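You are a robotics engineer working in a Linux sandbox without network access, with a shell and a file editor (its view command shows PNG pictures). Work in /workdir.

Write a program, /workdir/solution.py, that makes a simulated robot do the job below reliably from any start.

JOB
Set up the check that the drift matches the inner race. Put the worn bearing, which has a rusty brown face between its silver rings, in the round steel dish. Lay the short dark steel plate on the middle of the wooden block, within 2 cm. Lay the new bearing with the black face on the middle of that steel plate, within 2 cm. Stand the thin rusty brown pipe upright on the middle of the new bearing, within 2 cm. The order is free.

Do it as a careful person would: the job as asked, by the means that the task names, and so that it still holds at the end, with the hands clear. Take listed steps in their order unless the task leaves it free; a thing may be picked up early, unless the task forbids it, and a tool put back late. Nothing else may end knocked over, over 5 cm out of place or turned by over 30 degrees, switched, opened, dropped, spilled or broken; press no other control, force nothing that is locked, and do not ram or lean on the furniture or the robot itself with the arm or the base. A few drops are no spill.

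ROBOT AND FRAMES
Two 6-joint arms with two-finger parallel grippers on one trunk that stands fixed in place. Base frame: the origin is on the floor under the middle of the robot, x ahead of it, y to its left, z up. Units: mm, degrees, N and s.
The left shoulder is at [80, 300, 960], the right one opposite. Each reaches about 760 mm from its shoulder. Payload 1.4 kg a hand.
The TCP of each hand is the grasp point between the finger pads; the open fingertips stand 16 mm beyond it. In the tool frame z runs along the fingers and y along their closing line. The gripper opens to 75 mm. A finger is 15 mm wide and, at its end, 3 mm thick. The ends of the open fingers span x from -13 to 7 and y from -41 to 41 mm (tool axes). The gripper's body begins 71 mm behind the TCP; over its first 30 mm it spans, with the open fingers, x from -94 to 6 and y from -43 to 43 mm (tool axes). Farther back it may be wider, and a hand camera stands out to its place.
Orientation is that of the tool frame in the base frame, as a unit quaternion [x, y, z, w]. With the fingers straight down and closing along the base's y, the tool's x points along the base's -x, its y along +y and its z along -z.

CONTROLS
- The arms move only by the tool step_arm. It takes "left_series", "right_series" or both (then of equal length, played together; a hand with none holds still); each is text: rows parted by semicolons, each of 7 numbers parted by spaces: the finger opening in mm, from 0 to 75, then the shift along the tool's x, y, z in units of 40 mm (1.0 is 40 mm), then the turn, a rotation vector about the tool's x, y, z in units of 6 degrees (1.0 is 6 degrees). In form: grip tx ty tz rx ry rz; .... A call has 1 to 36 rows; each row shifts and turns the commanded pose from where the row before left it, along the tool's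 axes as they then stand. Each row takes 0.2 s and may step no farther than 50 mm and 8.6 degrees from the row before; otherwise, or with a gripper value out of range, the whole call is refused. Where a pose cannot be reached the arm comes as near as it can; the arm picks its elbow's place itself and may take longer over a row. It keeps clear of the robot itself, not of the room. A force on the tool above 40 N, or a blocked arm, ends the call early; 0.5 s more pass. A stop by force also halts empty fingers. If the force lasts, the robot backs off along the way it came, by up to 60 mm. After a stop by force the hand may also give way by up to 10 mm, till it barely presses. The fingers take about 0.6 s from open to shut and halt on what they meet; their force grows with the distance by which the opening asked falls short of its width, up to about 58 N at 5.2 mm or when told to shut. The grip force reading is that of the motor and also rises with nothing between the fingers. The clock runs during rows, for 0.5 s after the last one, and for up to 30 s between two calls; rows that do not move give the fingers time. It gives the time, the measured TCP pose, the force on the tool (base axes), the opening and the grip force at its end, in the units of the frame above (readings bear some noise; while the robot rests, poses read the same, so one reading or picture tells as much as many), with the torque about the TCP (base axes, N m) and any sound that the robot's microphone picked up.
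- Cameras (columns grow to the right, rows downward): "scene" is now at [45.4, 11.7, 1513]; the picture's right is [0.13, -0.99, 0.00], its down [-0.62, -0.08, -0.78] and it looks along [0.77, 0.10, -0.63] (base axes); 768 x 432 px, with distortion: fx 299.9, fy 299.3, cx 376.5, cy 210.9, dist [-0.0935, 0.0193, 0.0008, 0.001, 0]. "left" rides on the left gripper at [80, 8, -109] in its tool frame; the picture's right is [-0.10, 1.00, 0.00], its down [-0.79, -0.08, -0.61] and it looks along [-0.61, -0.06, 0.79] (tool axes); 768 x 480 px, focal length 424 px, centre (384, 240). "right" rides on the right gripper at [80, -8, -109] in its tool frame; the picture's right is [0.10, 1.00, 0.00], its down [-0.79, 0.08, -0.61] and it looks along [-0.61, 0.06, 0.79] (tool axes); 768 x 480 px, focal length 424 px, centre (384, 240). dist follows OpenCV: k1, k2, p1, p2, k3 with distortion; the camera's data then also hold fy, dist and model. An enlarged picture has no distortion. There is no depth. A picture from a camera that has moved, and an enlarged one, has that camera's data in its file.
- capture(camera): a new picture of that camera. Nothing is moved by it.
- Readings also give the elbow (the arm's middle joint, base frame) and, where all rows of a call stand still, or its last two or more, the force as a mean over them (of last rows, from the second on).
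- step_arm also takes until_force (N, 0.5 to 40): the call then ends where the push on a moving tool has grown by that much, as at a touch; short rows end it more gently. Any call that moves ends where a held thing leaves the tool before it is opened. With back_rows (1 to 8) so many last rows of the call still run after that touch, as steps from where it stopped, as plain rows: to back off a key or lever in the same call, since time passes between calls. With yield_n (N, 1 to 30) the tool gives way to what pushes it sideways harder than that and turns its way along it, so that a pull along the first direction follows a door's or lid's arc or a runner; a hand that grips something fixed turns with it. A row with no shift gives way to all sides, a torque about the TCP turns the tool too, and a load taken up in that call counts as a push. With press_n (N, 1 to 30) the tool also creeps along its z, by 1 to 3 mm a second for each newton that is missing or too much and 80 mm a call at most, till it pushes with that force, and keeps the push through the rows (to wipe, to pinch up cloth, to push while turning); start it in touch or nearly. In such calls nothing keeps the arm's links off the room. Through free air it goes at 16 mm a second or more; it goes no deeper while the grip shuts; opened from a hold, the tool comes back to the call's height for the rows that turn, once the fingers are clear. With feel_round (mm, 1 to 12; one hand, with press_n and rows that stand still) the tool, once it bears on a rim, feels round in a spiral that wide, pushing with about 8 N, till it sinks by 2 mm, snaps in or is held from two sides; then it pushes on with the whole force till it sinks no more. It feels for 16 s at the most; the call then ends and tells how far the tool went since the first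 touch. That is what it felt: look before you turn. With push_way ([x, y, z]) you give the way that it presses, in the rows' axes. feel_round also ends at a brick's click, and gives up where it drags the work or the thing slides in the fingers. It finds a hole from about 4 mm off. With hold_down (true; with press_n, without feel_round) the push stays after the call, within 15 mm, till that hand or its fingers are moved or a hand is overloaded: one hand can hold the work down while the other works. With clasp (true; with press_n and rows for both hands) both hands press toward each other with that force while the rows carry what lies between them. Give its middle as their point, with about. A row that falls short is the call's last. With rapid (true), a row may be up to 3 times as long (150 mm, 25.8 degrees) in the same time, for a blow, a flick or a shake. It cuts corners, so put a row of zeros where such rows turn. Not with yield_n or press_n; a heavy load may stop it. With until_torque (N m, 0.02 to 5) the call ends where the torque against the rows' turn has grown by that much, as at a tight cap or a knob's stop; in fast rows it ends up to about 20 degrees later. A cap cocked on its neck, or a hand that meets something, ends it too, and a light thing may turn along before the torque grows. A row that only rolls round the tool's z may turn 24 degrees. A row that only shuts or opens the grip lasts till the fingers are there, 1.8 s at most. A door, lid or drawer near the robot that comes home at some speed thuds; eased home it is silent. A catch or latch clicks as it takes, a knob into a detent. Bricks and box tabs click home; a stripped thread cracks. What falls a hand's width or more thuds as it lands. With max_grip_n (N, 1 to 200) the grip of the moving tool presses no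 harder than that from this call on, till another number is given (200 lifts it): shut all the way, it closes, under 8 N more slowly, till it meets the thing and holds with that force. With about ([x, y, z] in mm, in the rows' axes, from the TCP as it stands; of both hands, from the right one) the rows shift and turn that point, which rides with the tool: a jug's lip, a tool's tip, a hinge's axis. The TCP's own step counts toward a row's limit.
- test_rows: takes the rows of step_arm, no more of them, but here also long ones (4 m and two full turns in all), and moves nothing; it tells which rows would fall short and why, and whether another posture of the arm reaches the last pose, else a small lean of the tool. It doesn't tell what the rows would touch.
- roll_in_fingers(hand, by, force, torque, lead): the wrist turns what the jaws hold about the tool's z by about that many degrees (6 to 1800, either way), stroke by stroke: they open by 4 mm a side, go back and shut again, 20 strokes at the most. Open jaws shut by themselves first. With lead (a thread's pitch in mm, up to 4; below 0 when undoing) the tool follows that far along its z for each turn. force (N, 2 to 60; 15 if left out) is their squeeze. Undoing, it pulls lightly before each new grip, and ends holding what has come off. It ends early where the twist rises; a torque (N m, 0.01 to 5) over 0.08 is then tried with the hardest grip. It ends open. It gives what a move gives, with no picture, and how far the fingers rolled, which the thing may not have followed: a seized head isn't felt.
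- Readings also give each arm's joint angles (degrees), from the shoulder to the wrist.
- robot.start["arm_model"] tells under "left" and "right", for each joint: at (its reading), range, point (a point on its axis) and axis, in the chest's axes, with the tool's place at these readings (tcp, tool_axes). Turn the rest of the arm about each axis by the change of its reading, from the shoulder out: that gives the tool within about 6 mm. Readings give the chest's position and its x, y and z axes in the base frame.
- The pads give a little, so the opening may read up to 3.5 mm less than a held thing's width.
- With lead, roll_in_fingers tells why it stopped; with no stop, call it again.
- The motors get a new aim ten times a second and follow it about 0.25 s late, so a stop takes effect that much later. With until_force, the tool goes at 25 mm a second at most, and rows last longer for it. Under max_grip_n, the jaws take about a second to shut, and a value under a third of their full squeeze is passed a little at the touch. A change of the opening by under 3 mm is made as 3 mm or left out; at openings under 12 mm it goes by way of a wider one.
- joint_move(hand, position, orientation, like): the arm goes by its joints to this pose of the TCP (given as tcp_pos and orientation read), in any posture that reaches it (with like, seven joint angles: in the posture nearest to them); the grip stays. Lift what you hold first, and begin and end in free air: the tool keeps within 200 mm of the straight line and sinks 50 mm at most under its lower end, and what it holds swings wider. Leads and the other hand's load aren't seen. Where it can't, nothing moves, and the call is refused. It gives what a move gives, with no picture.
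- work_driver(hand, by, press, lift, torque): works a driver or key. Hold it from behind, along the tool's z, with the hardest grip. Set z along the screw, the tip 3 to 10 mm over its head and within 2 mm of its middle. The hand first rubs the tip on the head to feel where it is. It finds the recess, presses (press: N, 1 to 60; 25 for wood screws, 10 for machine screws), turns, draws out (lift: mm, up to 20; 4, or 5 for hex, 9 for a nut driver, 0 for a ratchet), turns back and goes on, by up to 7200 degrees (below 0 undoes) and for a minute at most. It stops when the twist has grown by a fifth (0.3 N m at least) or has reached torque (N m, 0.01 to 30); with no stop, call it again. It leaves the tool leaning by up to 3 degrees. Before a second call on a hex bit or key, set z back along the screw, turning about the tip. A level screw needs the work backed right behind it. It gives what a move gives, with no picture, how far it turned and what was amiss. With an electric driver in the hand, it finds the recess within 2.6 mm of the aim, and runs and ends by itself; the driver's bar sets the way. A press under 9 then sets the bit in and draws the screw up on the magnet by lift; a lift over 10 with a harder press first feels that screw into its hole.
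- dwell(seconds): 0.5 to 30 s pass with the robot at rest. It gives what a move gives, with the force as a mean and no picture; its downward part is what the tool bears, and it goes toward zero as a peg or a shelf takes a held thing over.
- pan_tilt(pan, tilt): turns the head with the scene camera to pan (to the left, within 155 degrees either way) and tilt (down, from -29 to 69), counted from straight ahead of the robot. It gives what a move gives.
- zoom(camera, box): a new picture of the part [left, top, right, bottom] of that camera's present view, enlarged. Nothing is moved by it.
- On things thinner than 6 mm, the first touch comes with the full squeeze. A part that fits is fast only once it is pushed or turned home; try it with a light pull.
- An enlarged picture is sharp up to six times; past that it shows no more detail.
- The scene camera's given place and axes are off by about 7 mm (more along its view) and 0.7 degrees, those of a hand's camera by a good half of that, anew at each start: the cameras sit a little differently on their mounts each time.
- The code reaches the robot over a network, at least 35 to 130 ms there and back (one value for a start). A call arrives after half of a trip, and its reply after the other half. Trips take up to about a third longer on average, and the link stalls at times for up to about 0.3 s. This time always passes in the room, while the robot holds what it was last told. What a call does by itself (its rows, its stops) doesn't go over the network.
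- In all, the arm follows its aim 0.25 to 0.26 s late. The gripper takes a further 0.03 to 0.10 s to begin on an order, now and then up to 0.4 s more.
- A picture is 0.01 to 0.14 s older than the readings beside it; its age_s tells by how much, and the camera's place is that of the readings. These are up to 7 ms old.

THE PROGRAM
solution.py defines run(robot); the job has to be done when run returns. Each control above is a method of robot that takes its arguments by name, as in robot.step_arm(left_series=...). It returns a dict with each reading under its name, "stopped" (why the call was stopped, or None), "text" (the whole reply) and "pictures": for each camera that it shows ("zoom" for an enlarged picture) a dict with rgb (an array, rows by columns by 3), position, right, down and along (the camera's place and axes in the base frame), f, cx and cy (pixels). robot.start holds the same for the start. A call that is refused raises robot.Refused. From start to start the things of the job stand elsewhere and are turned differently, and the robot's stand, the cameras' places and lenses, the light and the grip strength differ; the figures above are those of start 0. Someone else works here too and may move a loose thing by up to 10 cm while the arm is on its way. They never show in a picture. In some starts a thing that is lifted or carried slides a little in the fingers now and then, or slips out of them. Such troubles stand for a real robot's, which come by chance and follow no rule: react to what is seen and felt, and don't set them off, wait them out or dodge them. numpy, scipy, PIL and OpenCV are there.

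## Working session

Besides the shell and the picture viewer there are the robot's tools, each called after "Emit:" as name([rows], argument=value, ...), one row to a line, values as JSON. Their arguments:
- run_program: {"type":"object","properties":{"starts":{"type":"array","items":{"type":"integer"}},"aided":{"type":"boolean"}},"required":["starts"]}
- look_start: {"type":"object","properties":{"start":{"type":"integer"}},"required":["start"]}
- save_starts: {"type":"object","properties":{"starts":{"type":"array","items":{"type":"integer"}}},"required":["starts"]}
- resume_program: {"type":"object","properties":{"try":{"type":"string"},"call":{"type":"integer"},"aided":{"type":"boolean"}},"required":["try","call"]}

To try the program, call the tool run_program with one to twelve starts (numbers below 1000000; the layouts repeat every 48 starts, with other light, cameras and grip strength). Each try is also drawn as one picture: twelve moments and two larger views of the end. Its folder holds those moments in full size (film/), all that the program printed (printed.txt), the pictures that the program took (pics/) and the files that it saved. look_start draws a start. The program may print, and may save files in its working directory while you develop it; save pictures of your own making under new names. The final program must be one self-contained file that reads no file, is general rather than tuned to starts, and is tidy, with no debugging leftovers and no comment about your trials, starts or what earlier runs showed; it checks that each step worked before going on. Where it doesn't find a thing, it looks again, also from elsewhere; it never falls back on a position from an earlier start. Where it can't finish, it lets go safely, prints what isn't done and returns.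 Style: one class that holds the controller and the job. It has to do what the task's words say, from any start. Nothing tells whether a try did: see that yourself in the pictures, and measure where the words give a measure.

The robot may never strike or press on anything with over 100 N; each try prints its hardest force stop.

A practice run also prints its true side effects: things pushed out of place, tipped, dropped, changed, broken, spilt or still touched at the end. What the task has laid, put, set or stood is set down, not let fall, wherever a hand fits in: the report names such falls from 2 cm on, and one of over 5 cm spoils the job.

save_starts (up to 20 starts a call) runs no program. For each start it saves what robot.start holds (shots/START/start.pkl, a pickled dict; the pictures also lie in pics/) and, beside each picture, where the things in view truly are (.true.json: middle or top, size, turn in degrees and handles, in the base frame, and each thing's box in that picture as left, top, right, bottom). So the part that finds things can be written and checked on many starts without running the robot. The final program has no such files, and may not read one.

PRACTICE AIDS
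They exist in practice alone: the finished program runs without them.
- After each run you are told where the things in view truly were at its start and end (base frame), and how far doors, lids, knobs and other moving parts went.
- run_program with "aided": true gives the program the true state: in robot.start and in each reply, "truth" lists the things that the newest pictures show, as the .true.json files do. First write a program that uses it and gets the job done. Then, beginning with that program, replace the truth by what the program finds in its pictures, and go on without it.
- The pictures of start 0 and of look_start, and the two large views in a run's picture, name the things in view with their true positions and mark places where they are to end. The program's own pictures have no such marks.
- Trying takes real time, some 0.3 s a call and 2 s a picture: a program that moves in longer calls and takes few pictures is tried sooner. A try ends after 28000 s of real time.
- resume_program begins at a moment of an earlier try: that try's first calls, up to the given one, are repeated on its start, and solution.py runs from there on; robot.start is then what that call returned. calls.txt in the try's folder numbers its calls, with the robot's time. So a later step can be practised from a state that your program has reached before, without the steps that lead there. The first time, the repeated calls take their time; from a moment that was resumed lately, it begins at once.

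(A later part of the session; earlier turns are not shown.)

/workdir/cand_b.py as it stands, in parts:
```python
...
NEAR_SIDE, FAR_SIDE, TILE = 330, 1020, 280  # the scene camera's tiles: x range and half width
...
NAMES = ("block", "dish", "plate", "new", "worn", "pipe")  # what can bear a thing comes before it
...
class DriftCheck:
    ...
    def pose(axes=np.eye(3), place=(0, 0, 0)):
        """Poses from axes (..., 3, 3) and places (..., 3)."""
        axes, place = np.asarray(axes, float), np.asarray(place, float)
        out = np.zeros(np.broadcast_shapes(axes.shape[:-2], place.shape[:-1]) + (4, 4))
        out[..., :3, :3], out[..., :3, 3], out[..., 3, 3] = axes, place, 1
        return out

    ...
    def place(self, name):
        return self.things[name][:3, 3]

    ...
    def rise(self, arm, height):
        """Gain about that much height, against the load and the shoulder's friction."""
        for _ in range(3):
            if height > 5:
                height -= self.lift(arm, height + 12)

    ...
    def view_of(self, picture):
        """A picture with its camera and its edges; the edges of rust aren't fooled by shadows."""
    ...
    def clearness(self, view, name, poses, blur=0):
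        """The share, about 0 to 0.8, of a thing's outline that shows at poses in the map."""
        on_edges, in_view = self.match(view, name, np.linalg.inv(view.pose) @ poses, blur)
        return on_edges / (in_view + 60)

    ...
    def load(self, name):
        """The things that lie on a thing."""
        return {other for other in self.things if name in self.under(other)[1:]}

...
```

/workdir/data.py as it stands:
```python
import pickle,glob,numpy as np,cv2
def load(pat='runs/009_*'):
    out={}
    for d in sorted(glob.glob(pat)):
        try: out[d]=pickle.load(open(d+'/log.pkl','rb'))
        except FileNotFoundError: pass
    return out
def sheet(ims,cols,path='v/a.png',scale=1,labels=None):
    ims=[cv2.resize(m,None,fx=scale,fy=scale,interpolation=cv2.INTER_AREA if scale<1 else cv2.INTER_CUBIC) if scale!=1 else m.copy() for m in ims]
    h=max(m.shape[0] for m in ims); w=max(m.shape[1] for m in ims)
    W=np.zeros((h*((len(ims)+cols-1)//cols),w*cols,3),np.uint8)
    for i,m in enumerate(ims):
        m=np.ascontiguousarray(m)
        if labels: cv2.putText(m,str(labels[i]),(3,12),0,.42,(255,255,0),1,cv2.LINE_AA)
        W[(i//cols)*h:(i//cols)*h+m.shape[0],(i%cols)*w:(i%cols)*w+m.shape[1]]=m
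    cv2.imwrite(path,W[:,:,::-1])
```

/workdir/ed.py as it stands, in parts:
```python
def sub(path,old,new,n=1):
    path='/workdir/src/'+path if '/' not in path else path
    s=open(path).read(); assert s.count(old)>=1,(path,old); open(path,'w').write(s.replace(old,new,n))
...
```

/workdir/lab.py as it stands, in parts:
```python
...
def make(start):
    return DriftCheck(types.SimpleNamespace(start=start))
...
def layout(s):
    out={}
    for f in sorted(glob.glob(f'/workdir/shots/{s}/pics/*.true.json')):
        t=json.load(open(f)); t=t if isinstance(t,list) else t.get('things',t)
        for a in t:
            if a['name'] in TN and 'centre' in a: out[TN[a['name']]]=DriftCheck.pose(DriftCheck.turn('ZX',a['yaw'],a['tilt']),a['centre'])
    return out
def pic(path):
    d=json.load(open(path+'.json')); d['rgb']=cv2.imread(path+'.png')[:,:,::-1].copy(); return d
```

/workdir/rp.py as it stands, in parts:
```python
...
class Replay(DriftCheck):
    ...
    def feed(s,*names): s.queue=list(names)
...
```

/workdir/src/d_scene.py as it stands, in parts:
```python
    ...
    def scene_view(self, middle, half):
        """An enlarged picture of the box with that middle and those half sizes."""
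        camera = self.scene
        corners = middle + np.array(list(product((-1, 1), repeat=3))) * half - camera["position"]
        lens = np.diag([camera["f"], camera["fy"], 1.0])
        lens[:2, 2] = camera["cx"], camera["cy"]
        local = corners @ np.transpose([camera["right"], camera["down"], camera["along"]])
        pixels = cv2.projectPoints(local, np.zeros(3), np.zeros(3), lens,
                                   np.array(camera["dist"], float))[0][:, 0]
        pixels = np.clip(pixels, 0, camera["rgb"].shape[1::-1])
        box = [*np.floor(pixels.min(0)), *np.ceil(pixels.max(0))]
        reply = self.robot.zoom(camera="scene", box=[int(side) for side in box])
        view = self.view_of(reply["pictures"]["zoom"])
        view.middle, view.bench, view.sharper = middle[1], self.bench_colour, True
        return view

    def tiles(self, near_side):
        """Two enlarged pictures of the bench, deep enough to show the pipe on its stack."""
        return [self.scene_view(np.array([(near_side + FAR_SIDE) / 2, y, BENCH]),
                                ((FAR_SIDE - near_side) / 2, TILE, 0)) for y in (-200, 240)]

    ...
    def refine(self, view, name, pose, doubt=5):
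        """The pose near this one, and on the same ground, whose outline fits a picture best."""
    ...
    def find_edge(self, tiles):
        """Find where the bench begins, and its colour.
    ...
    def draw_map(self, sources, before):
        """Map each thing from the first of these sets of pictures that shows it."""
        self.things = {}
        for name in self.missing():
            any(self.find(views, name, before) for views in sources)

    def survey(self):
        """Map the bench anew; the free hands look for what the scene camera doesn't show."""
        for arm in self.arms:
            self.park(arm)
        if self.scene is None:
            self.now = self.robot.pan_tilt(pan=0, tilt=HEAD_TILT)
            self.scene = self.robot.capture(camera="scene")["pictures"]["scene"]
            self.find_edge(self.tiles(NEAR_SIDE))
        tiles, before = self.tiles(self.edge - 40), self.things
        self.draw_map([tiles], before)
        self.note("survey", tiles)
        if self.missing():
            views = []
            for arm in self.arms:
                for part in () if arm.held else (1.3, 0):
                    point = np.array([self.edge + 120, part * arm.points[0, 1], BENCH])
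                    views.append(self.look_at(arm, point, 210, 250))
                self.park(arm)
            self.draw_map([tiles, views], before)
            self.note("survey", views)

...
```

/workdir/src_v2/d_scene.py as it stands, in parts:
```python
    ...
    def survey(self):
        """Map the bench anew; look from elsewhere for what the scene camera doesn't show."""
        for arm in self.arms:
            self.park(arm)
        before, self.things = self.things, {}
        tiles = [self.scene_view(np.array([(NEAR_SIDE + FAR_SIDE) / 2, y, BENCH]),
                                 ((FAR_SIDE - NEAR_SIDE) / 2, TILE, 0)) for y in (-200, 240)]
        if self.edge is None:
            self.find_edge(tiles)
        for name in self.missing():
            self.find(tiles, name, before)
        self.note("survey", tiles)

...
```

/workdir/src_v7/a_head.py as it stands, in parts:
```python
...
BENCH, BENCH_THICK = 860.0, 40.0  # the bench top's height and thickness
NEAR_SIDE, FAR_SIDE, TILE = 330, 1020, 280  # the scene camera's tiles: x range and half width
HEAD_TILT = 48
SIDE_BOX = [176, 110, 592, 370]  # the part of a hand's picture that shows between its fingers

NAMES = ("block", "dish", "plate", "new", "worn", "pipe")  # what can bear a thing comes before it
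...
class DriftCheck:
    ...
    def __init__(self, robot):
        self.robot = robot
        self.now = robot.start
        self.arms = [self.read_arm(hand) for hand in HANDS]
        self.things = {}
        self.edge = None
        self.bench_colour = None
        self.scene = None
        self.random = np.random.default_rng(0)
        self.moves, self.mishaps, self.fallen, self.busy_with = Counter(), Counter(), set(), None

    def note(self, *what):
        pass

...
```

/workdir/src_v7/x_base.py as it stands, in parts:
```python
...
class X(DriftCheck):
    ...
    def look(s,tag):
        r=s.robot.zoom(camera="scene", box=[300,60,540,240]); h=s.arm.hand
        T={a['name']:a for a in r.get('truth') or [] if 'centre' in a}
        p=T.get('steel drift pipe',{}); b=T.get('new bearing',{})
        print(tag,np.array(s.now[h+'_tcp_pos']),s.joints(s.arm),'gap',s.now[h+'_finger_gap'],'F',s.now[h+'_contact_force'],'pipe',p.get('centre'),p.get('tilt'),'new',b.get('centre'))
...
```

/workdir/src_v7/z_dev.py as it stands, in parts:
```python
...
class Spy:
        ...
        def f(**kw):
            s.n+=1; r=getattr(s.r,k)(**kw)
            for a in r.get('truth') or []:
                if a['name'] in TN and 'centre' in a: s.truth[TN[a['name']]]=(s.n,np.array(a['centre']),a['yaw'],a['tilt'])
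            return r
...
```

View /workdir/v/m1.png

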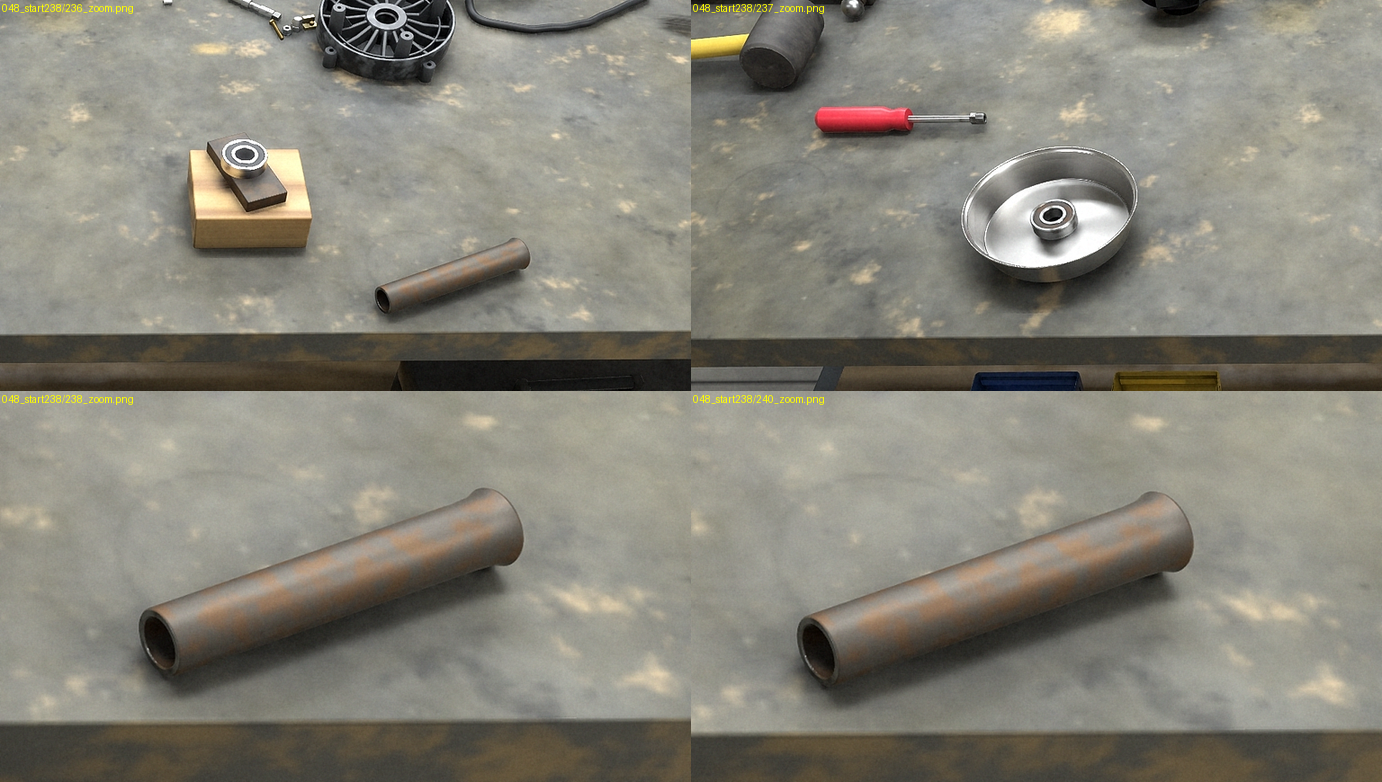

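```bash
cd /workdir; cat > t22.py <<'EOT'
from rp import *
for d,fs,true in (('runs/048_start238',('236','237','238','240'),(670,-123)),('runs/048_start242',('176','177','178','179'),(589,-50))):
  for dz in (-30,-20,-10,0,10,20):
    J=Replay(d,0); L,R=J.arms; J.verbose=False
    sv=J.scene_view
    def sv2(*a):
        v=sv(*a); v.pose[2,3]+=dz; return v
    J.scene_view=sv2
    J.feed('008','009'); J.find_edge(J.tiles(NEAR_SIDE))
    J.note=lambda w,*a: w in('found',) and print(' ',a[0],'%.2f'%a[1],end='')
    J.feed(*fs); J.draw_map([J.tiles(500)],J.things); print(' |',dz,J.place('block')[:2]-true)
EOT
python3 t22.py
```

```text
  block 0.50  dish 0.51  plate 0.58  new 0.60  worn 0.52  pipe 0.52 | -30 [ 0.4 -7. ]
  block 0.60  dish 0.49  plate 0.57  new 0.58  worn 0.52  pipe 0.46 | -20 [10.7 -8.8]
  block 0.55  dish 0.45  plate 0.55  new 0.55  worn 0.54  pipe 0.42 | -10 [ 21.2 -11.3]
  block 0.44  dish 0.40  plate 0.54  new 0.55  worn 0.53  pipe 0.38 | 0 [36.2 -6.9]
  block 0.42  dish 0.35  plate 0.52  new 0.54  worn 0.51  pipe 0.44 | 10 [46.  -8.1]
  block 0.46  dish 0.34  plate 0.53  new 0.50  worn 0.50  pipe 0.44 | 20 [54.7 -9.7]
  block 0.38  dish 0.31  plate 0.47  new 0.52  worn 0.35  pipe 0.37 | -30 [-34.8   3.5]
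  block 0.40  dish 0.34  plate 0.49  new 0.55  worn 0.33  pipe 0.45 | -20 [-32.9  -1.1]
  block 0.44  dish 0.36  plate 0.52  new 0.59  worn 0.39  pipe 0.55 | -10 [-22.9  -0.7]
  block 0.53  dish 0.46  plate 0.55  new 0.63  worn 0.43  pipe 0.57 | 0 [-15.2  -0.7]
  block 0.61  dish 0.42  plate 0.61  new 0.62  worn 0.45  pipe 0.55 | 10 [-7.  -0.7]
  block 0.62  dish 0.45  plate 0.61  new 0.63  worn 0.46  pipe 0.51 | 20 [ 1.6 -1.3]
```

```bash
cd /workdir; ls shots | sort -n | tr '\n' ' '; cat > t23.py <<'EOT'
import os; os.environ['OMP_NUM_THREADS']='1'
from lab import *
import re,sys,multiprocessing as mp
cv2.setNumThreads(1)
def one(d):
    st=pickle.load(open('shots/17/start.pkl','rb')); J=make(st); s=int(d.split('start')[1])
    zs=sorted(f[:-4] for f in glob.glob(d+'/pics/*_zoom.png'))[:4]
    def V(p,mid):
        v=J.view_of(pic(p)); v.middle,v.bench,v.sharper=mid,J.bench_colour,False; return v
    J.find_edge([V(p,m) for p,m in zip(zs[:2],(-200,240))])
    tiles=[V(p,m) for p,m in zip(zs[2:],(-200,240))]
    J.draw_map([tiles],{})
    rises=np.arange(-40,41,4); F={}
    for name in J.things:
        F[name]=np.zeros(len(rises))
        for view in tiles:
            sight=J.place(name)-view.pose[:3,3]
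            for i,r in enumerate(rises):
                pose=J.pose(place=-r*sight/sight[2])@J.things[name]
                F[name][i]+=J.clearness(view,name,J.refine(view,name,pose,2)[None])[0]
    T=layout(s%48)
    return s,F,{n:J.place(n) for n in J.things},tiles[0].pose[:3,3],T
if __name__=='__main__':
    ds=[d for pat in sys.argv[1:] for d in sorted(glob.glob('runs/%s_start*'%pat))]
    with mp.Pool(2) as P: R=P.map(one,ds)
    pickle.dump(R,open('v/rise.pkl','wb'))
EOT
timeout 575 python3 t23.py 044 045 048; cat > t24.py <<'EOT'
from lab import *
from scipy.ndimage import gaussian_filter1d as g
R=pickle.load(open('v/rise.pkl','rb')); rises=np.arange(-40,41,4)
for names in (None,('block',),('dish',),('plate',),('pipe',),('block','dish'),('block','dish','plate'),('block','dish','plate','pipe'),NAMES):
    E=[]
    for s,F,P,cam,T in R:
        if 'block' not in T: continue
        r=0 if names is None else rises[np.argmax(g(sum(F[n] for n in names if n in F),1,mode='nearest'))]
        sight=P['block']-cam; p=P['block']-r*sight/sight[2]
        E.append((r,(p-T['block'][:3,3])[0]))
    E=np.array(E); print(names,len(E),'rise %.1f+-%.1f'%(E[:,0].mean(),E[:,0].std()),'x err %.1f+-%.1f max %.0f'%(E[:,1].mean(),E[:,1].std(),np.abs(E[:,1]).max()))
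EOT
python3 t24.py
```

```text
0 1 2 3 4 5 6 7 8 9 10 11 12 13 14 15 16 17 18 19 20 21 22 23 24 25 26 27 28 29 30 31 32 33 34 35 36 37 38 39 40 41 42 43 44 45 46 47 48 49 238 242 None 36 rise 0.0+-0.0 x err 1.4+-10.1 max 31
('block',) 36 rise 10.7+-10.6 x err 11.4+-7.3 max 30
('dish',) 36 rise 1.8+-17.8 x err 2.6+-11.8 max 31
('plate',) 36 rise 13.3+-10.6 x err 13.9+-8.2 max 38
('pipe',) 36 rise -3.9+-10.4 x err -2.5+-6.8 max 14
('block', 'dish') 36 rise 9.3+-11.9 x err 10.0+-7.4 max 26
('block', 'dish', 'plate') 36 rise 10.7+-11.4 x err 11.3+-7.1 max 26
('block', 'dish', 'plate', 'pipe') 36 rise 9.2+-11.3 x err 10.0+-8.0 max 26
('block', 'dish', 'plate', 'new', 'worn', 'pipe') 36 rise 7.1+-10.6 x err 7.9+-6.8 max 22
```

```bash
cd /workdir; cat > t24.py <<'EOT'
from lab import *
from scipy.ndimage import gaussian_filter1d as g
R=pickle.load(open('v/rise.pkl','rb')); rises=np.arange(-40,41,4)
for names in (NAMES,('block','pipe'),('block','plate','pipe','new','worn'),('pipe','new','worn'),('new','worn')):
  for k,b in ((1,0),(1,7),(.7,7)):
    E=[]
    for s,F,P,cam,T in R:
        f=sum(F[n] for n in names if n in F); w=np.exp((f-f.max())/0.03)
        r=k*((w@rises)/w.sum()-b)
        sight=P['block']-cam; p=P['block']-r*sight/sight[2]
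        E.append((r,*(p-T['block'][:3,3])[:2]))
    E=np.array(E); print(len(names),k,b,'rise %.1f+-%.1f'%(E[:,0].mean(),E[:,0].std()),'x err %.1f+-%.1f max %.0f'%(E[:,1].mean(),E[:,1].std(),np.abs(E[:,1]).max()),'y %.1f'%E[:,2].std())
EOT
python3 t24.py
```

```text
6 1 0 rise 7.4+-10.6 x err 8.3+-7.0 max 23 y 7.8
6 1 7 rise 0.4+-10.6 x err 1.6+-7.0 max 16 y 7.7
6 0.7 7 rise 0.3+-7.4 x err 1.5+-6.5 max 14 y 7.8
2 1 0 rise 8.9+-10.3 x err 9.6+-7.3 max 27 y 7.8
2 1 7 rise 1.9+-10.3 x err 2.9+-7.2 max 20 y 7.7
2 0.7 7 rise 1.3+-7.2 x err 2.5+-6.8 max 17 y 7.8
5 1 0 rise 8.0+-10.2 x err 8.9+-6.9 max 25 y 7.8
5 1 7 rise 1.0+-10.2 x err 2.2+-6.9 max 18 y 7.7
5 0.7 7 rise 0.7+-7.1 x err 2.0+-6.6 max 15 y 7.8
3 1 0 rise 1.5+-9.7 x err 2.6+-7.1 max 18 y 7.8
3 1 7 rise -5.5+-9.7 x err -4.1+-7.0 max 18 y 7.7
3 0.7 7 rise -3.9+-6.8 x err -2.4+-6.7 max 16 y 7.8
2 1 0 rise 4.2+-9.8 x err 5.2+-7.0 max 20 y 7.9
2 1 7 rise -2.8+-9.8 x err -1.5+-6.9 max 16 y 7.8
2 0.7 7 rise -2.0+-6.8 x err -0.6+-6.7 max 15 y 7.9
```

```bash
cd /workdir; python3 - <<'EOT'
from ed import *
sub('d_scene.py','''        corners = middle + np.array(list(product((-1, 1), repeat=3))) * half - camera["position"]
''','''        eye = np.add(camera["position"], (0, 0, self.scene_offset))
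        corners = middle + np.array(list(product((-1, 1), repeat=3))) * half - eye
''')
sub('d_scene.py','''        view.middle, view.bench, view.sharper = middle[1], self.bench_colour, True
''','''        view.pose[2, 3] += self.scene_offset
        view.middle, view.bench, view.sharper = middle[1], self.bench_colour, True
''')
sub('d_scene.py','''    def survey(self):
''','''    def aim_scene(self):
        """Turn the scene camera to the bench, and correct its height by how large things look."""
        self.now = self.robot.pan_tilt(pan=0, tilt=HEAD_TILT)
        self.scene = self.robot.capture(camera="scene")["pictures"]["scene"]
        self.find_edge(self.tiles(NEAR_SIDE))
        tiles, eye = self.tiles(self.edge - 40), np.array(self.scene["position"])
        self.draw_map([tiles], {})
        offsets = np.arange(-32, 45, 4)
        fit = np.zeros(len(offsets))
        for view, (name, pose) in product(tiles, self.things.items()):
            sight = pose[:3, 3] - eye
            poses = self.pose(place=np.outer(-offsets, sight / sight[2])) @ pose
            poses = np.array([self.refine(view, name, pose, 2) for pose in poses])
            fit += self.clearness(view, name, poses)
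        self.scene_offset = np.average(offsets, weights=np.exp((fit - fit.max()) / 0.03)) - ROUNDING
        self.edge += (self.edge - eye[0]) * self.scene_offset / (eye[2] - BENCH)
        self.things = {}
        self.note("offset", self.scene_offset)

    def survey(self):
''')
sub('d_scene.py','''        if self.scene is None:
            self.now = self.robot.pan_tilt(pan=0, tilt=HEAD_TILT)
            self.scene = self.robot.capture(camera="scene")["pictures"]["scene"]
            self.find_edge(self.tiles(NEAR_SIDE))
''','''        if self.edge is None:
            self.aim_scene()
''')
sub('a_head.py','''        self.scene = None
''','''        self.scene, self.scene_offset = None, 0.0
''')
sub('a_head.py','''HEAD_TILT = 48
''','''HEAD_TILT = 48
ROUNDING = 7  # things with rounded edges look as if the scene camera stood that much higher
''')
EOT
sh mk.sh; awk 'length>100' src/[a-f]_*.py
```

```text
(no output)
```

Emit:
run_program(starts=[238,242,247,248,249,250,251,252,253,254,255,256])

```text
start 238: the program ran to its end; ended at 430 s after 231 calls; force stops 0; side effects: none; picture: runs/053_start238/film.png
truly, at the start (base frame, mm): worn bearing middle [691.0, 4.0, 866.0], turned -52.0 degrees; dish top [644.0, 252.0, 874.0], turned -39.0 degrees; short press plate middle [547.0, -134.0, 866.0], turned -90.0 degrees; hardwood block top [670.0, -123.0, 898.0], turned -90.0 degrees; new bearing middle [606.0, 13.0, 866.0], turned 131.0 degrees; steel drift pipe middle [574.0, -226.0, 872.0], turned -85.0 degrees; steel parts dish middle [644.0, 252.0, 881.0], turned -39.0 degrees; hardwood block middle [670.0, -123.0, 879.0], turned -90.0 degrees; new bearing inner race middle [606.0, 13.0, 866.0], turned to 0.0 degrees (shut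 0.0, open 360.0); worn bearing inner race middle [691.0, 4.0, 866.0], turned to 0.0 degrees (shut 0.0, open 360.0); long nut driver middle [798.0, 437.0, 871.0], turned -90.0 degrees
truly, at the end (base frame, mm): worn bearing middle [647.0, 254.0, 880.0], turned -31.0 degrees; dish top [644.0, 252.0, 874.0], turned -39.0 degrees; short press plate middle [671.0, -123.0, 904.0], turned -160.0 degrees; hardwood block top [670.0, -123.0, 898.0], turned -90.0 degrees; new bearing middle [672.0, -124.0, 916.0], turned 120.0 degrees; steel drift pipe middle [670.0, -122.0, 990.0], turned -42.0 degrees; worn bearing inner race middle [647.0, 254.0, 880.0], turned to -4.2 degrees (shut 0.0, open 360.0); steel parts dish middle [644.0, 252.0, 881.0], turned -39.0 degrees
truly, parts that move: new bearing inner race turns from 0 (shut) to 360 (open) degrees: 0 at the start, -9.6 to 0 on the way, -9.6 at the end; worn bearing inner race turns from 0 (shut) to 360 (open) degrees: 0 at the start, -4.2 to 0 on the way, -4.2 at the end; front puller jaw turns from -6 (shut) to 28 (open) degrees: -0.3 at the start, -0.3 to -0.3 on the way, -0.3 at the end; puller spindle slides from -60 (shut) to 2 (open) mm: 0 at the start, 0 to 0 on the way, 0 at the end

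start 242: the program ran to its end; ended at 376 s after 201 calls; force stops 0; side effects: none; picture: runs/053_start242/film.png
truly, at the start (base frame, mm): worn bearing middle [604.0, 85.0, 866.0], turned -65.0 degrees; dish top [571.0, 286.0, 874.0], turned 98.0 degrees; short press plate middle [507.0, -116.0, 866.0], turned -90.0 degrees; hardwood block top [589.0, -50.0, 898.0], turned -90.0 degrees; new bearing middle [530.0, 67.0, 866.0], turned 95.0 degrees; steel drift pipe middle [524.0, -226.0, 872.0], turned -85.0 degrees; steel parts dish middle [571.0, 286.0, 881.0], turned 98.0 degrees; new bearing inner race middle [530.0, 67.0, 866.0], turned to 0.0 degrees (shut 0.0, open 360.0); worn bearing inner race middle [604.0, 85.0, 866.0], turned to 0.0 degrees (shut 0.0, open 360.0); hardwood block middle [589.0, -50.0, 879.0], turned -90.0 degrees; long nut driver middle [748.0, 437.0, 871.0], turned -90.0 degrees
truly, at the end (base frame, mm): worn bearing middle [575.0, 289.0, 880.0], turned -46.0 degrees; dish top [571.0, 286.0, 874.0], turned 98.0 degrees; short press plate middle [596.0, -47.0, 904.0], turned -159.0 degrees; hardwood block top [589.0, -50.0, 898.0], turned -90.0 degrees; new bearing middle [594.0, -49.0, 916.0], turned 74.0 degrees; steel drift pipe middle [595.0, -48.0, 990.0], turned 55.0 degrees; worn bearing inner race middle [575.0, 289.0, 880.0], turned to -0.0 degrees (shut 0.0, open 360.0); steel parts dish middle [571.0, 286.0, 881.0], turned 98.0 degrees; long nut driver middle [748.0, 437.0, 871.0], turned -90.0 degrees; housing screw middle [715.0, -690.0, 864.0], turned -10.0 degrees
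truly, parts that move: new bearing inner race turns from 0 (shut) to 360 (open) degrees: 0 at the start, -2.6 to 0 on the way, -1.1 at the end; worn bearing inner race turns from 0 (shut) to 360 (open) degrees: 0 at the start, 0 to 0 on the way, -0 at the end

start 247: the program ran to its end; ended at 380 s after 208 calls; force stops 0; side effects: none; picture: runs/053_start247/film.png
truly, at the start (base frame, mm): worn bearing middle [669.0, -44.0, 866.0], turned -79.0 degrees; dish top [604.0, 131.0, 874.0], turned 49.0 degrees; short press plate middle [516.0, -105.0, 866.0], turned -90.0 degrees; hardwood block top [620.0, -150.0, 898.0], turned -90.0 degrees; new bearing middle [598.0, -54.0, 866.0], turned 169.0 degrees; steel drift pipe middle [524.0, -276.0, 872.0], turned -85.0 degrees; steel parts dish middle [604.0, 131.0, 881.0], turned 49.0 degrees; hardwood block middle [620.0, -150.0, 879.0], turned -90.0 degrees; new bearing inner race middle [598.0, -54.0, 866.0], turned to 0.0 degrees (shut 0.0, open 360.0); long nut driver middle [748.0, 387.0, 871.0], turned -90.0 degrees; worn bearing inner race middle [669.0, -44.0, 866.0], turned to 0.0 degrees (shut 0.0, open 360.0)
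truly, at the end (base frame, mm): worn bearing middle [599.0, 127.0, 880.0], turned -39.0 degrees; dish top [604.0, 131.0, 874.0], turned 49.0 degrees; short press plate middle [621.0, -148.0, 904.0], turned -159.0 degrees; hardwood block top [620.0, -150.0, 898.0], turned -90.0 degrees; new bearing middle [621.0, -147.0, 916.0], turned -171.0 degrees; steel drift pipe middle [622.0, -146.0, 990.0], turned 39.0 degrees; long nut driver middle [748.0, 387.0, 871.0], turned -90.0 degrees
truly, parts that move: new bearing inner race turns from 0 (shut) to 360 (open) degrees: 0 at the start, -0.2 to 0 on the way, -0 at the end; worn bearing inner race turns from 0 (shut) to 360 (open) degrees: 0 at the start, 0 to 0 on the way, 0 at the end; repair kit box lid turns from 0 (shut) to 150 (open) degrees: -0 at the start, -0 to -0 on the way, -0 at the end; shaft seal box lid turns from 0 (shut) to 150 (open) degrees: -0 at the start, -0 to -0 on the way, -0 at the end; front puller jaw turns from -6 (shut) to 28 (open) degrees: -0.3 at the start, -0.3 to -0.3 on the way, -0.3 at the end

start 248: the program ran to its end; ended at 453 s after 247 calls; force stops 0; side effects: none; picture: runs/053_start248/film.png
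truly, at the start (base frame, mm): worn bearing middle [624.0, 56.0, 866.0], turned -19.0 degrees; dish top [590.0, 218.0, 874.0], turned -1.0 degrees; short press plate middle [536.0, -189.0, 866.0], turned -90.0 degrees; hardwood block top [620.0, -84.0, 898.0], turned -90.0 degrees; new bearing middle [558.0, 49.0, 866.0], turned -94.0 degrees; steel drift pipe middle [524.0, -326.0, 872.0], turned -85.0 degrees; steel parts dish middle [590.0, 218.0, 881.0], turned -1.0 degrees; new bearing inner race middle [558.0, 49.0, 866.0], turned to 0.0 degrees (shut 0.0, open 360.0); hardwood block middle [620.0, -84.0, 879.0], turned -90.0 degrees; worn bearing inner race middle [624.0, 56.0, 866.0], turned to 0.0 degrees (shut 0.0, open 360.0); long nut driver middle [748.0, 337.0, 871.0], turned -90.0 degrees
truly, at the end (base frame, mm): worn bearing middle [593.0, 219.0, 880.0], turned -11.0 degrees; dish top [590.0, 218.0, 874.0], turned -1.0 degrees; short press plate middle [622.0, -84.0, 904.0], turned -159.0 degrees; hardwood block top [620.0, -84.0, 898.0], turned -90.0 degrees; new bearing middle [625.0, -88.0, 916.0], turned -114.0 degrees; steel drift pipe middle [623.0, -90.0, 990.0], turned 41.0 degrees; worn bearing inner race middle [593.0, 219.0, 880.0], turned to -0.0 degrees (shut 0.0, open 360.0); steel parts dish middle [590.0, 218.0, 881.0], turned -1.0 degrees; long nut driver middle [748.0, 337.0, 871.0], turned -90.0 degrees
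truly, parts that move: new bearing inner race turns from 0 (shut) to 360 (open) degrees: 0 at the start, -11 to 0 on the way, -10.9 at the end; worn bearing inner race turns from 0 (shut) to 360 (open) degrees: 0 at the start, 0 to 0 on the way, -0 at the end; repair kit box lid turns from 0 (shut) to 150 (open) degrees: -0 at the start, -0 to -0 on the way, -0 at the end; front puller jaw turns from -6 (shut) to 28 (open) degrees: -0.3 at the start, -0.3 to -0.3 on the way, -0.3 at the end
Looking again: the right arm was stopped: stopped in row 4 (right hand): the held thing left the tool; the commanded pose is now the measured one.

start 249: the program ran to its end; ended at 381 s after 196 calls; force stops 0; side effects: none; picture: runs/053_start249/film.png
truly, at the start (base frame, mm): worn bearing middle [631.0, 3.0, 866.0], turned -151.0 degrees; dish top [600.0, 220.0, 874.0], turned 92.0 degrees; short press plate middle [496.0, -104.0, 866.0], turned -90.0 degrees; hardwood block top [620.0, -119.0, 898.0], turned -90.0 degrees; new bearing middle [559.0, -20.0, 866.0], turned -36.0 degrees; steel drift pipe middle [524.0, -226.0, 872.0], turned -85.0 degrees; steel parts dish middle [600.0, 220.0, 881.0], turned 92.0 degrees; hardwood block middle [620.0, -119.0, 879.0], turned -90.0 degrees; new bearing inner race middle [559.0, -20.0, 866.0], turned to 0.0 degrees (shut 0.0, open 360.0); worn bearing inner race middle [631.0, 3.0, 866.0], turned to 0.0 degrees (shut 0.0, open 360.0)
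truly, at the end (base frame, mm): worn bearing middle [606.0, 223.0, 880.0], turned -131.0 degrees; dish top [600.0, 220.0, 874.0], turned 92.0 degrees; short press plate middle [622.0, -117.0, 904.0], turned -159.0 degrees; hardwood block top [620.0, -119.0, 898.0], turned -90.0 degrees; new bearing middle [622.0, -119.0, 916.0], turned -47.0 degrees; steel drift pipe middle [623.0, -119.0, 990.0], turned 31.0 degrees; worn bearing inner race middle [606.0, 223.0, 880.0], turned to 0.0 degrees (shut 0.0, open 360.0); steel parts dish middle [600.0, 220.0, 881.0], turned 92.0 degrees; long nut driver middle [748.0, 437.0, 871.0], turned -90.0 degrees; housing screw middle [715.0, -690.0, 864.0], turned -10.0 degrees
truly, parts that move: new bearing inner race turns from 0 (shut) to 360 (open) degrees: 0 at the start, -2.2 to 0 on the way, -2.2 at the end; worn bearing inner race turns from 0 (shut) to 360 (open) degrees: 0 at the start, 0 to 0 on the way, 0 at the end; front puller jaw turns from -6 (shut) to 28 (open) degrees: -0.3 at the start, -0.3 to -0.3 on the way, -0.3 at the end

start 250: the program ran to its end; ended at 457 s after 234 calls; force stops 0; side effects: none; picture: runs/053_start250/film.png
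truly, at the start (base frame, mm): worn bearing middle [650.0, -16.0, 866.0], turned -90.0 degrees; dish top [583.0, 217.0, 874.0], turned -32.0 degrees; short press plate middle [502.0, -86.0, 866.0], turned -90.0 degrees; hardwood block top [620.0, -136.0, 898.0], turned -90.0 degrees; new bearing middle [585.0, -33.0, 866.0], turned 98.0 degrees; steel drift pipe middle [524.0, -226.0, 872.0], turned -85.0 degrees; steel parts dish middle [583.0, 217.0, 881.0], turned -32.0 degrees; hardwood block middle [620.0, -136.0, 879.0], turned -90.0 degrees; new bearing inner race middle [585.0, -33.0, 866.0], turned to 0.0 degrees (shut 0.0, open 360.0); worn bearing inner race middle [650.0, -16.0, 866.0], turned to 0.0 degrees (shut 0.0, open 360.0); long nut driver middle [748.0, 437.0, 871.0], turned -90.0 degrees
truly, at the end (base frame, mm): worn bearing middle [577.0, 221.0, 880.0], turned -80.0 degrees; dish top [583.0, 217.0, 874.0], turned -32.0 degrees; short press plate middle [622.0, -137.0, 904.0], turned -159.0 degrees; hardwood block top [620.0, -136.0, 898.0], turned -90.0 degrees; new bearing middle [625.0, -137.0, 916.0], turned 109.0 degrees; steel drift pipe middle [624.0, -133.0, 990.0], turned -131.0 degrees; worn bearing inner race middle [577.0, 221.0, 880.0], turned to 0.0 degrees (shut 0.0, open 360.0); steel parts dish middle [583.0, 217.0, 881.0], turned -32.0 degrees; long nut driver middle [748.0, 437.0, 871.0], turned -90.0 degrees; housing screw middle [715.0, -690.0, 864.0], turned -10.0 degrees
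truly, parts that move: new bearing inner race turns from 0 (shut) to 360 (open) degrees: 0 at the start, 0 to 0.4 on the way, 0.4 at the end; worn bearing inner race turns from 0 (shut) to 360 (open) degrees: 0 at the start, 0 to 0 on the way, 0 at the end; front puller jaw turns from -6 (shut) to 28 (open) degrees: -0.3 at the start, -0.3 to -0.3 on the way, -0.3 at the end
Looking again: the right arm was stopped: stopped in row 9 (right hand): the held thing left the tool; the commanded pose is now the measured one.

start 251: the program ran to its end; ended at 364 s after 202 calls; force stops 0; side effects: none; picture: runs/053_start251/film.png
truly, at the start (base frame, mm): worn bearing middle [628.0, 162.0, 866.0], turned 3.0 degrees; short press plate middle [529.0, -30.0, 866.0], turned -90.0 degrees; hardwood block top [620.0, 40.0, 898.0], turned -90.0 degrees; new bearing middle [554.0, 153.0, 866.0], turned 39.0 degrees; steel drift pipe middle [524.0, -176.0, 872.0], turned -85.0 degrees; steel parts dish middle [577.0, 387.0, 881.0], turned -92.0 degrees; new bearing inner race middle [554.0, 153.0, 866.0], turned to 0.0 degrees (shut 0.0, open 360.0); worn bearing inner race middle [628.0, 162.0, 866.0], turned to 0.0 degrees (shut 0.0, open 360.0); hardwood block middle [620.0, 40.0, 879.0], turned -90.0 degrees
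truly, at the end (base frame, mm): worn bearing middle [580.0, 386.0, 880.0], turned 20.0 degrees; dish top [577.0, 387.0, 874.0], turned -92.0 degrees; short press plate middle [620.0, 40.0, 904.0], turned -19.0 degrees; hardwood block top [620.0, 40.0, 898.0], turned -90.0 degrees; new bearing middle [620.0, 39.0, 916.0], turned 27.0 degrees; steel drift pipe middle [619.0, 41.0, 990.0], turned 60.0 degrees; worn bearing inner race middle [580.0, 386.0, 880.0], turned to 0.0 degrees (shut 0.0, open 360.0); steel parts dish middle [577.0, 387.0, 881.0], turned -92.0 degrees; housing screw middle [715.0, -640.0, 864.0], turned -10.0 degrees; long nut driver middle [748.0, 487.0, 871.0], turned -90.0 degrees; housing screw middle [723.0, -675.0, 864.0], turned -1.0 degrees; housing screw middle [715.0, -710.0, 864.0], turned 8.0 degrees
truly, parts that move: new bearing inner race turns from 0 (shut) to 360 (open) degrees: 0 at the start, -0.1 to 0.1 on the way, -0.1 at the end; worn bearing inner race turns from 0 (shut) to 360 (open) degrees: 0 at the start, 0 to 0 on the way, 0 at the end; repair kit box lid turns from 0 (shut) to 150 (open) degrees: -0 at the start, -0 to -0 on the way, -0 at the end; front puller jaw turns from -6 (shut) to 28 (open) degrees: -0.3 at the start, -0.3 to -0.3 on the way, -0.3 at the end; upper puller jaw turns from -6 (shut) to 28 (open) degrees: 21 at the start, 21 to 21 on the way, 21 at the end; puller spindle slides from -60 (shut) to 2 (open) mm: 0 at the start, 0 to 0 on the way, 0 at the end

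start 252: the program ran to its end; ended at 583 s after 304 calls; force stops 0; side effects: none; picture: runs/053_start252/film.png
truly, at the start (base frame, mm): worn bearing middle [650.0, 93.0, 866.0], turned -90.0 degrees; dish top [584.0, 294.0, 874.0], turned -179.0 degrees; short press plate middle [534.0, -41.0, 866.0], turned -90.0 degrees; hardwood block top [620.0, -27.0, 898.0], turned -90.0 degrees; new bearing middle [565.0, 110.0, 866.0], turned -4.0 degrees; steel drift pipe middle [524.0, -226.0, 872.0], turned -85.0 degrees; steel parts dish middle [584.0, 294.0, 881.0], turned -179.0 degrees; new bearing inner race middle [565.0, 110.0, 866.0], turned to 0.0 degrees (shut 0.0, open 360.0); worn bearing inner race middle [650.0, 93.0, 866.0], turned to 0.0 degrees (shut 0.0, open 360.0); hardwood block middle [620.0, -27.0, 879.0], turned -90.0 degrees; long nut driver middle [748.0, 437.0, 871.0], turned -90.0 degrees
truly, at the end (base frame, mm): worn bearing middle [606.0, 294.0, 880.0], turned -69.0 degrees; dish top [584.0, 294.0, 874.0], turned -179.0 degrees; short press plate middle [623.0, -24.0, 904.0], turned -149.0 degrees; hardwood block top [620.0, -27.0, 898.0], turned -90.0 degrees; new bearing middle [626.0, -23.0, 916.0], turned -14.0 degrees; steel drift pipe middle [629.0, -24.0, 990.0], turned 6.0 degrees; steel parts dish middle [584.0, 294.0, 881.0], turned -179.0 degrees; worn bearing inner race middle [606.0, 294.0, 880.0], turned to -0.0 degrees (shut 0.0, open 360.0); long nut driver middle [748.0, 437.0, 871.0], turned -90.0 degrees; housing screw middle [715.0, -690.0, 864.0], turned -10.0 degrees
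truly, parts that move: new bearing inner race turns from 0 (shut) to 360 (open) degrees: 0 at the start, -0.2 to 1.8 on the way, -0.2 at the end; worn bearing inner race turns from 0 (shut) to 360 (open) degrees: 0 at the start, 0 to 0 on the way, -0 at the end; repair kit box lid turns from 0 (shut) to 150 (open) degrees: -0 at the start, -0 to -0 on the way, -0 at the end; bearing box lid turns from 0 (shut) to 150 (open) degrees: -0 at the start, -0 to -0 on the way, -0 at the end; shaft seal box lid turns from 0 (shut) to 150 (open) degrees: -0 at the start, -0 to -0 on the way, -0 at the end; front puller jaw turns from -6 (shut) to 28 (open) degrees: -0.3 at the start, -0.3 to -0.3 on the way, -0.3 at the end
Looking again: the left arm was stopped: stopped in row 4 (left hand): the held thing left the tool; the commanded pose is now the measured one.
Looking again: the right arm was stopped: stopped in row 6 (right hand): the held thing left the tool; the commanded pose is now the measured one.
Looking again: the right arm was stopped: stopped in row 1 (right hand): the held thing left the tool; the commanded pose is now the measured one.

start 253: the program ran to its end; ended at 766 s after 261 calls; force stops 0; side effects: drift pipe on the floor; drift pipe was dropped, not set down; picture: runs/053_start253/film.png
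truly, at the start (base frame, mm): worn bearing middle [637.0, -7.0, 866.0], turned -74.0 degrees; dish top [570.0, 143.0, 874.0], turned 0.0 degrees; short press plate middle [512.0, -134.0, 866.0], turned -90.0 degrees; hardwood block top [620.0, -144.0, 898.0], turned -90.0 degrees; new bearing middle [553.0, -3.0, 866.0], turned 83.0 degrees; steel drift pipe middle [524.0, -276.0, 872.0], turned -85.0 degrees; steel parts dish middle [570.0, 143.0, 881.0], turned 0.0 degrees; hardwood block middle [620.0, -144.0, 879.0], turned -90.0 degrees; new bearing inner race middle [553.0, -3.0, 866.0], turned to 0.0 degrees (shut 0.0, open 360.0); long nut driver middle [748.0, 387.0, 871.0], turned -90.0 degrees; worn bearing inner race middle [637.0, -7.0, 866.0], turned to 0.0 degrees (shut 0.0, open 360.0)
truly, at the end (base frame, mm): worn bearing middle [577.0, 145.0, 880.0], turned -56.0 degrees; dish top [570.0, 143.0, 874.0], turned 0.0 degrees; short press plate middle [620.0, -146.0, 904.0], turned -160.0 degrees; hardwood block top [620.0, -144.0, 898.0], turned -90.0 degrees; new bearing middle [620.0, -147.0, 916.0], turned 63.0 degrees; steel drift pipe middle [492.0, -283.0, 13.0], turned -97.0 degrees; long nut driver middle [748.0, 387.0, 871.0], turned -90.0 degrees; worn bearing inner race middle [577.0, 145.0, 880.0], turned to -0.0 degrees (shut 0.0, open 360.0); steel parts dish middle [570.0, 143.0, 881.0], turned 0.0 degrees
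truly, parts that move: new bearing inner race turns from 0 (shut) to 360 (open) degrees: 0 at the start, 0 to 0 on the way, 0 at the end; worn bearing inner race turns from 0 (shut) to 360 (open) degrees: 0 at the start, 0 to 0 on the way, -0 at the end; front puller jaw turns from -6 (shut) to 28 (open) degrees: -0.3 at the start, -0.3 to -0.3 on the way, -0.3 at the end; puller spindle slides from -60 (shut) to 2 (open) mm: 0 at the start, 0 to 0 on the way, 0 at the end; upper puller jaw turns from -6 (shut) to 28 (open) degrees: 21 at the start, 21 to 21 on the way, 21 at the end
Looking again: the worn isn't seen where it was.
Looking again: the right arm was stopped: stopped in row 30 (right hand): the held thing left the tool; the commanded pose is now the measured one.
Looking again: the pipe isn't seen where it was.
Not done: the pipe isn't seen in its place on the new.

start 254: the program ran to its end; ended at 410 s after 211 calls; force stops 0; side effects: none; picture: runs/053_start254/film.png
truly, at the start (base frame, mm): worn bearing middle [657.0, 39.0, 866.0], turned -16.0 degrees; dish top [614.0, 216.0, 874.0], turned -95.0 degrees; short press plate middle [502.0, -97.0, 866.0], turned -90.0 degrees; hardwood block top [620.0, -95.0, 898.0], turned -90.0 degrees; new bearing middle [566.0, 38.0, 866.0], turned 166.0 degrees; steel drift pipe middle [524.0, -226.0, 872.0], turned -85.0 degrees; steel parts dish middle [614.0, 216.0, 881.0], turned -95.0 degrees; hardwood block middle [620.0, -95.0, 879.0], turned -90.0 degrees; new bearing inner race middle [566.0, 38.0, 866.0], turned to 0.0 degrees (shut 0.0, open 360.0); worn bearing inner race middle [657.0, 39.0, 866.0], turned to 0.0 degrees (shut 0.0, open 360.0); long nut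 driver middle [748.0, 437.0, 871.0], turned -90.0 degrees
truly, at the end (base frame, mm): worn bearing middle [613.0, 218.0, 880.0], turned -4.0 degrees; dish top [614.0, 216.0, 874.0], turned -95.0 degrees; short press plate middle [621.0, -94.0, 904.0], turned -159.0 degrees; hardwood block top [620.0, -95.0, 898.0], turned -90.0 degrees; new bearing middle [625.0, -94.0, 916.0], turned -177.0 degrees; steel drift pipe middle [624.0, -93.0, 990.0], turned 34.0 degrees; worn bearing inner race middle [613.0, 218.0, 880.0], turned to 0.0 degrees (shut 0.0, open 360.0); steel parts dish middle [614.0, 216.0, 881.0], turned -95.0 degrees; long nut driver middle [748.0, 437.0, 871.0], turned -90.0 degrees; housing screw middle [715.0, -690.0, 864.0], turned -10.0 degrees
truly, parts that move: new bearing inner race turns from 0 (shut) to 360 (open) degrees: 0 at the start, 0 to 0.2 on the way, 0.2 at the end; worn bearing inner race turns from 0 (shut) to 360 (open) degrees: 0 at the start, 0 to 0 on the way, 0 at the end; shaft seal box lid turns from 0 (shut) to 150 (open) degrees: -0 at the start, -0 to -0 on the way, -0 at the end; front puller jaw turns from -6 (shut) to 28 (open) degrees: -0.3 at the start, -0.3 to -0.3 on the way, -0.3 at the end
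Looking again: the new isn't seen where it was.

start 255: the program ran to its end; ended at 620 s after 306 calls; force stops 0; side effects: none; picture: runs/053_start255/film.png
truly, at the start (base frame, mm): worn bearing middle [699.0, 10.0, 866.0], turned 38.0 degrees; dish top [653.0, 251.0, 874.0], turned -96.0 degrees; short press plate middle [551.0, -74.0, 866.0], turned -90.0 degrees; hardwood block top [644.0, -100.0, 898.0], turned -90.0 degrees; new bearing middle [609.0, 3.0, 866.0], turned -23.0 degrees; steel drift pipe middle [574.0, -276.0, 872.0], turned -85.0 degrees; steel parts dish middle [653.0, 251.0, 881.0], turned -96.0 degrees; hardwood block middle [644.0, -100.0, 879.0], turned -90.0 degrees; new bearing inner race middle [609.0, 3.0, 866.0], turned to 0.0 degrees (shut 0.0, open 360.0); long nut driver middle [798.0, 387.0, 871.0], turned -90.0 degrees; worn bearing inner race middle [699.0, 10.0, 866.0], turned to 0.0 degrees (shut 0.0, open 360.0)
truly, at the end (base frame, mm): worn bearing middle [656.0, 253.0, 880.0], turned 55.0 degrees; dish top [653.0, 251.0, 874.0], turned -96.0 degrees; short press plate middle [643.0, -98.0, 904.0], turned -149.0 degrees; hardwood block top [645.0, -99.0, 898.0], turned -90.0 degrees; new bearing middle [644.0, -99.0, 916.0], turned -3.0 degrees; steel drift pipe middle [643.0, -97.0, 990.0], turned 32.0 degrees; worn bearing inner race middle [656.0, 253.0, 880.0], turned to 3.7 degrees (shut 0.0, open 360.0); steel parts dish middle [653.0, 251.0, 881.0], turned -96.0 degrees
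truly, parts that move: new bearing inner race turns from 0 (shut) to 360 (open) degrees: 0 at the start, 0 to 0.1 on the way, 0.1 at the end; worn bearing inner race turns from 0 (shut) to 360 (open) degrees: 0 at the start, 0 to 3.8 on the way, 3.7 at the end; repair kit box lid turns from 0 (shut) to 150 (open) degrees: -0 at the start, -0 to -0 on the way, -0 at the end; shaft seal box lid turns from 0 (shut) to 150 (open) degrees: -0 at the start, -0 to -0 on the way, -0 at the end; front puller jaw turns from -6 (shut) to 28 (open) degrees: -0.3 at the start, -0.3 to -0.3 on the way, -0.3 at the end
Looking again: the right arm was stopped: stopped in row 6 (right hand): the held thing left the tool; the commanded pose is now the measured one.
Looking again: the plate isn't seen where it was.
Looking again: the right hand is held up.
Looking again: the left arm was stopped: stopped in row 7 (left hand): the held thing left the tool; the commanded pose is now the measured one.

start 256: the program ran to its end; ended at 373 s after 195 calls; force stops 0; side effects: none; picture: runs/053_start256/film.png
truly, at the start (base frame, mm): worn bearing middle [633.0, 127.0, 866.0], turned -6.0 degrees; dish top [602.0, 336.0, 874.0], turned -116.0 degrees; short press plate middle [519.0, 128.0, 866.0], turned -90.0 degrees; hardwood block top [620.0, -4.0, 898.0], turned -90.0 degrees; new bearing middle [570.0, 116.0, 866.0], turned -90.0 degrees; steel drift pipe middle [524.0, -226.0, 872.0], turned -85.0 degrees; steel parts dish middle [602.0, 336.0, 881.0], turned -116.0 degrees; new bearing inner race middle [570.0, 116.0, 866.0], turned to 0.0 degrees (shut 0.0, open 360.0); worn bearing inner race middle [633.0, 127.0, 866.0], turned to 0.0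 degrees (shut 0.0, open 360.0); hardwood block middle [620.0, -4.0, 879.0], turned -90.0 degrees
truly, at the end (base frame, mm): worn bearing middle [609.0, 333.0, 880.0], turned 19.0 degrees; dish top [602.0, 336.0, 874.0], turned -116.0 degrees; short press plate middle [622.0, -5.0, 904.0], turned -38.0 degrees; hardwood block top [620.0, -4.0, 898.0], turned -90.0 degrees; new bearing middle [622.0, -4.0, 916.0], turned -89.0 degrees; steel drift pipe middle [623.0, -4.0, 990.0], turned 54.0 degrees; steel parts dish middle [602.0, 336.0, 881.0], turned -116.0 degrees; worn bearing inner race middle [609.0, 333.0, 880.0], turned to -0.0 degrees (shut 0.0, open 360.0); long nut driver middle [748.0, 437.0, 871.0], turned -90.0 degrees; housing screw middle [715.0, -690.0, 864.0], turned -10.0 degrees
truly, parts that move: new bearing inner race turns from 0 (shut) to 360 (open) degrees: 0 at the start, 0 to 0.2 on the way, 0.2 at the end; worn bearing inner race turns from 0 (shut) to 360 (open) degrees: 0 at the start, 0 to 0 on the way, -0 at the end; repair kit box lid turns from 0 (shut) to 150 (open) degrees: -0 at the start, -0 to -0 on the way, -0 at the end; shaft seal box lid turns from 0 (shut) to 150 (open) degrees: -0 at the start, -0 to -0 on the way, -0 at the end; front puller jaw turns from -6 (shut) to 28 (open) degrees: -0.3 at the start, -0.3 to -0.3 on the way, -0.3 at the end
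```

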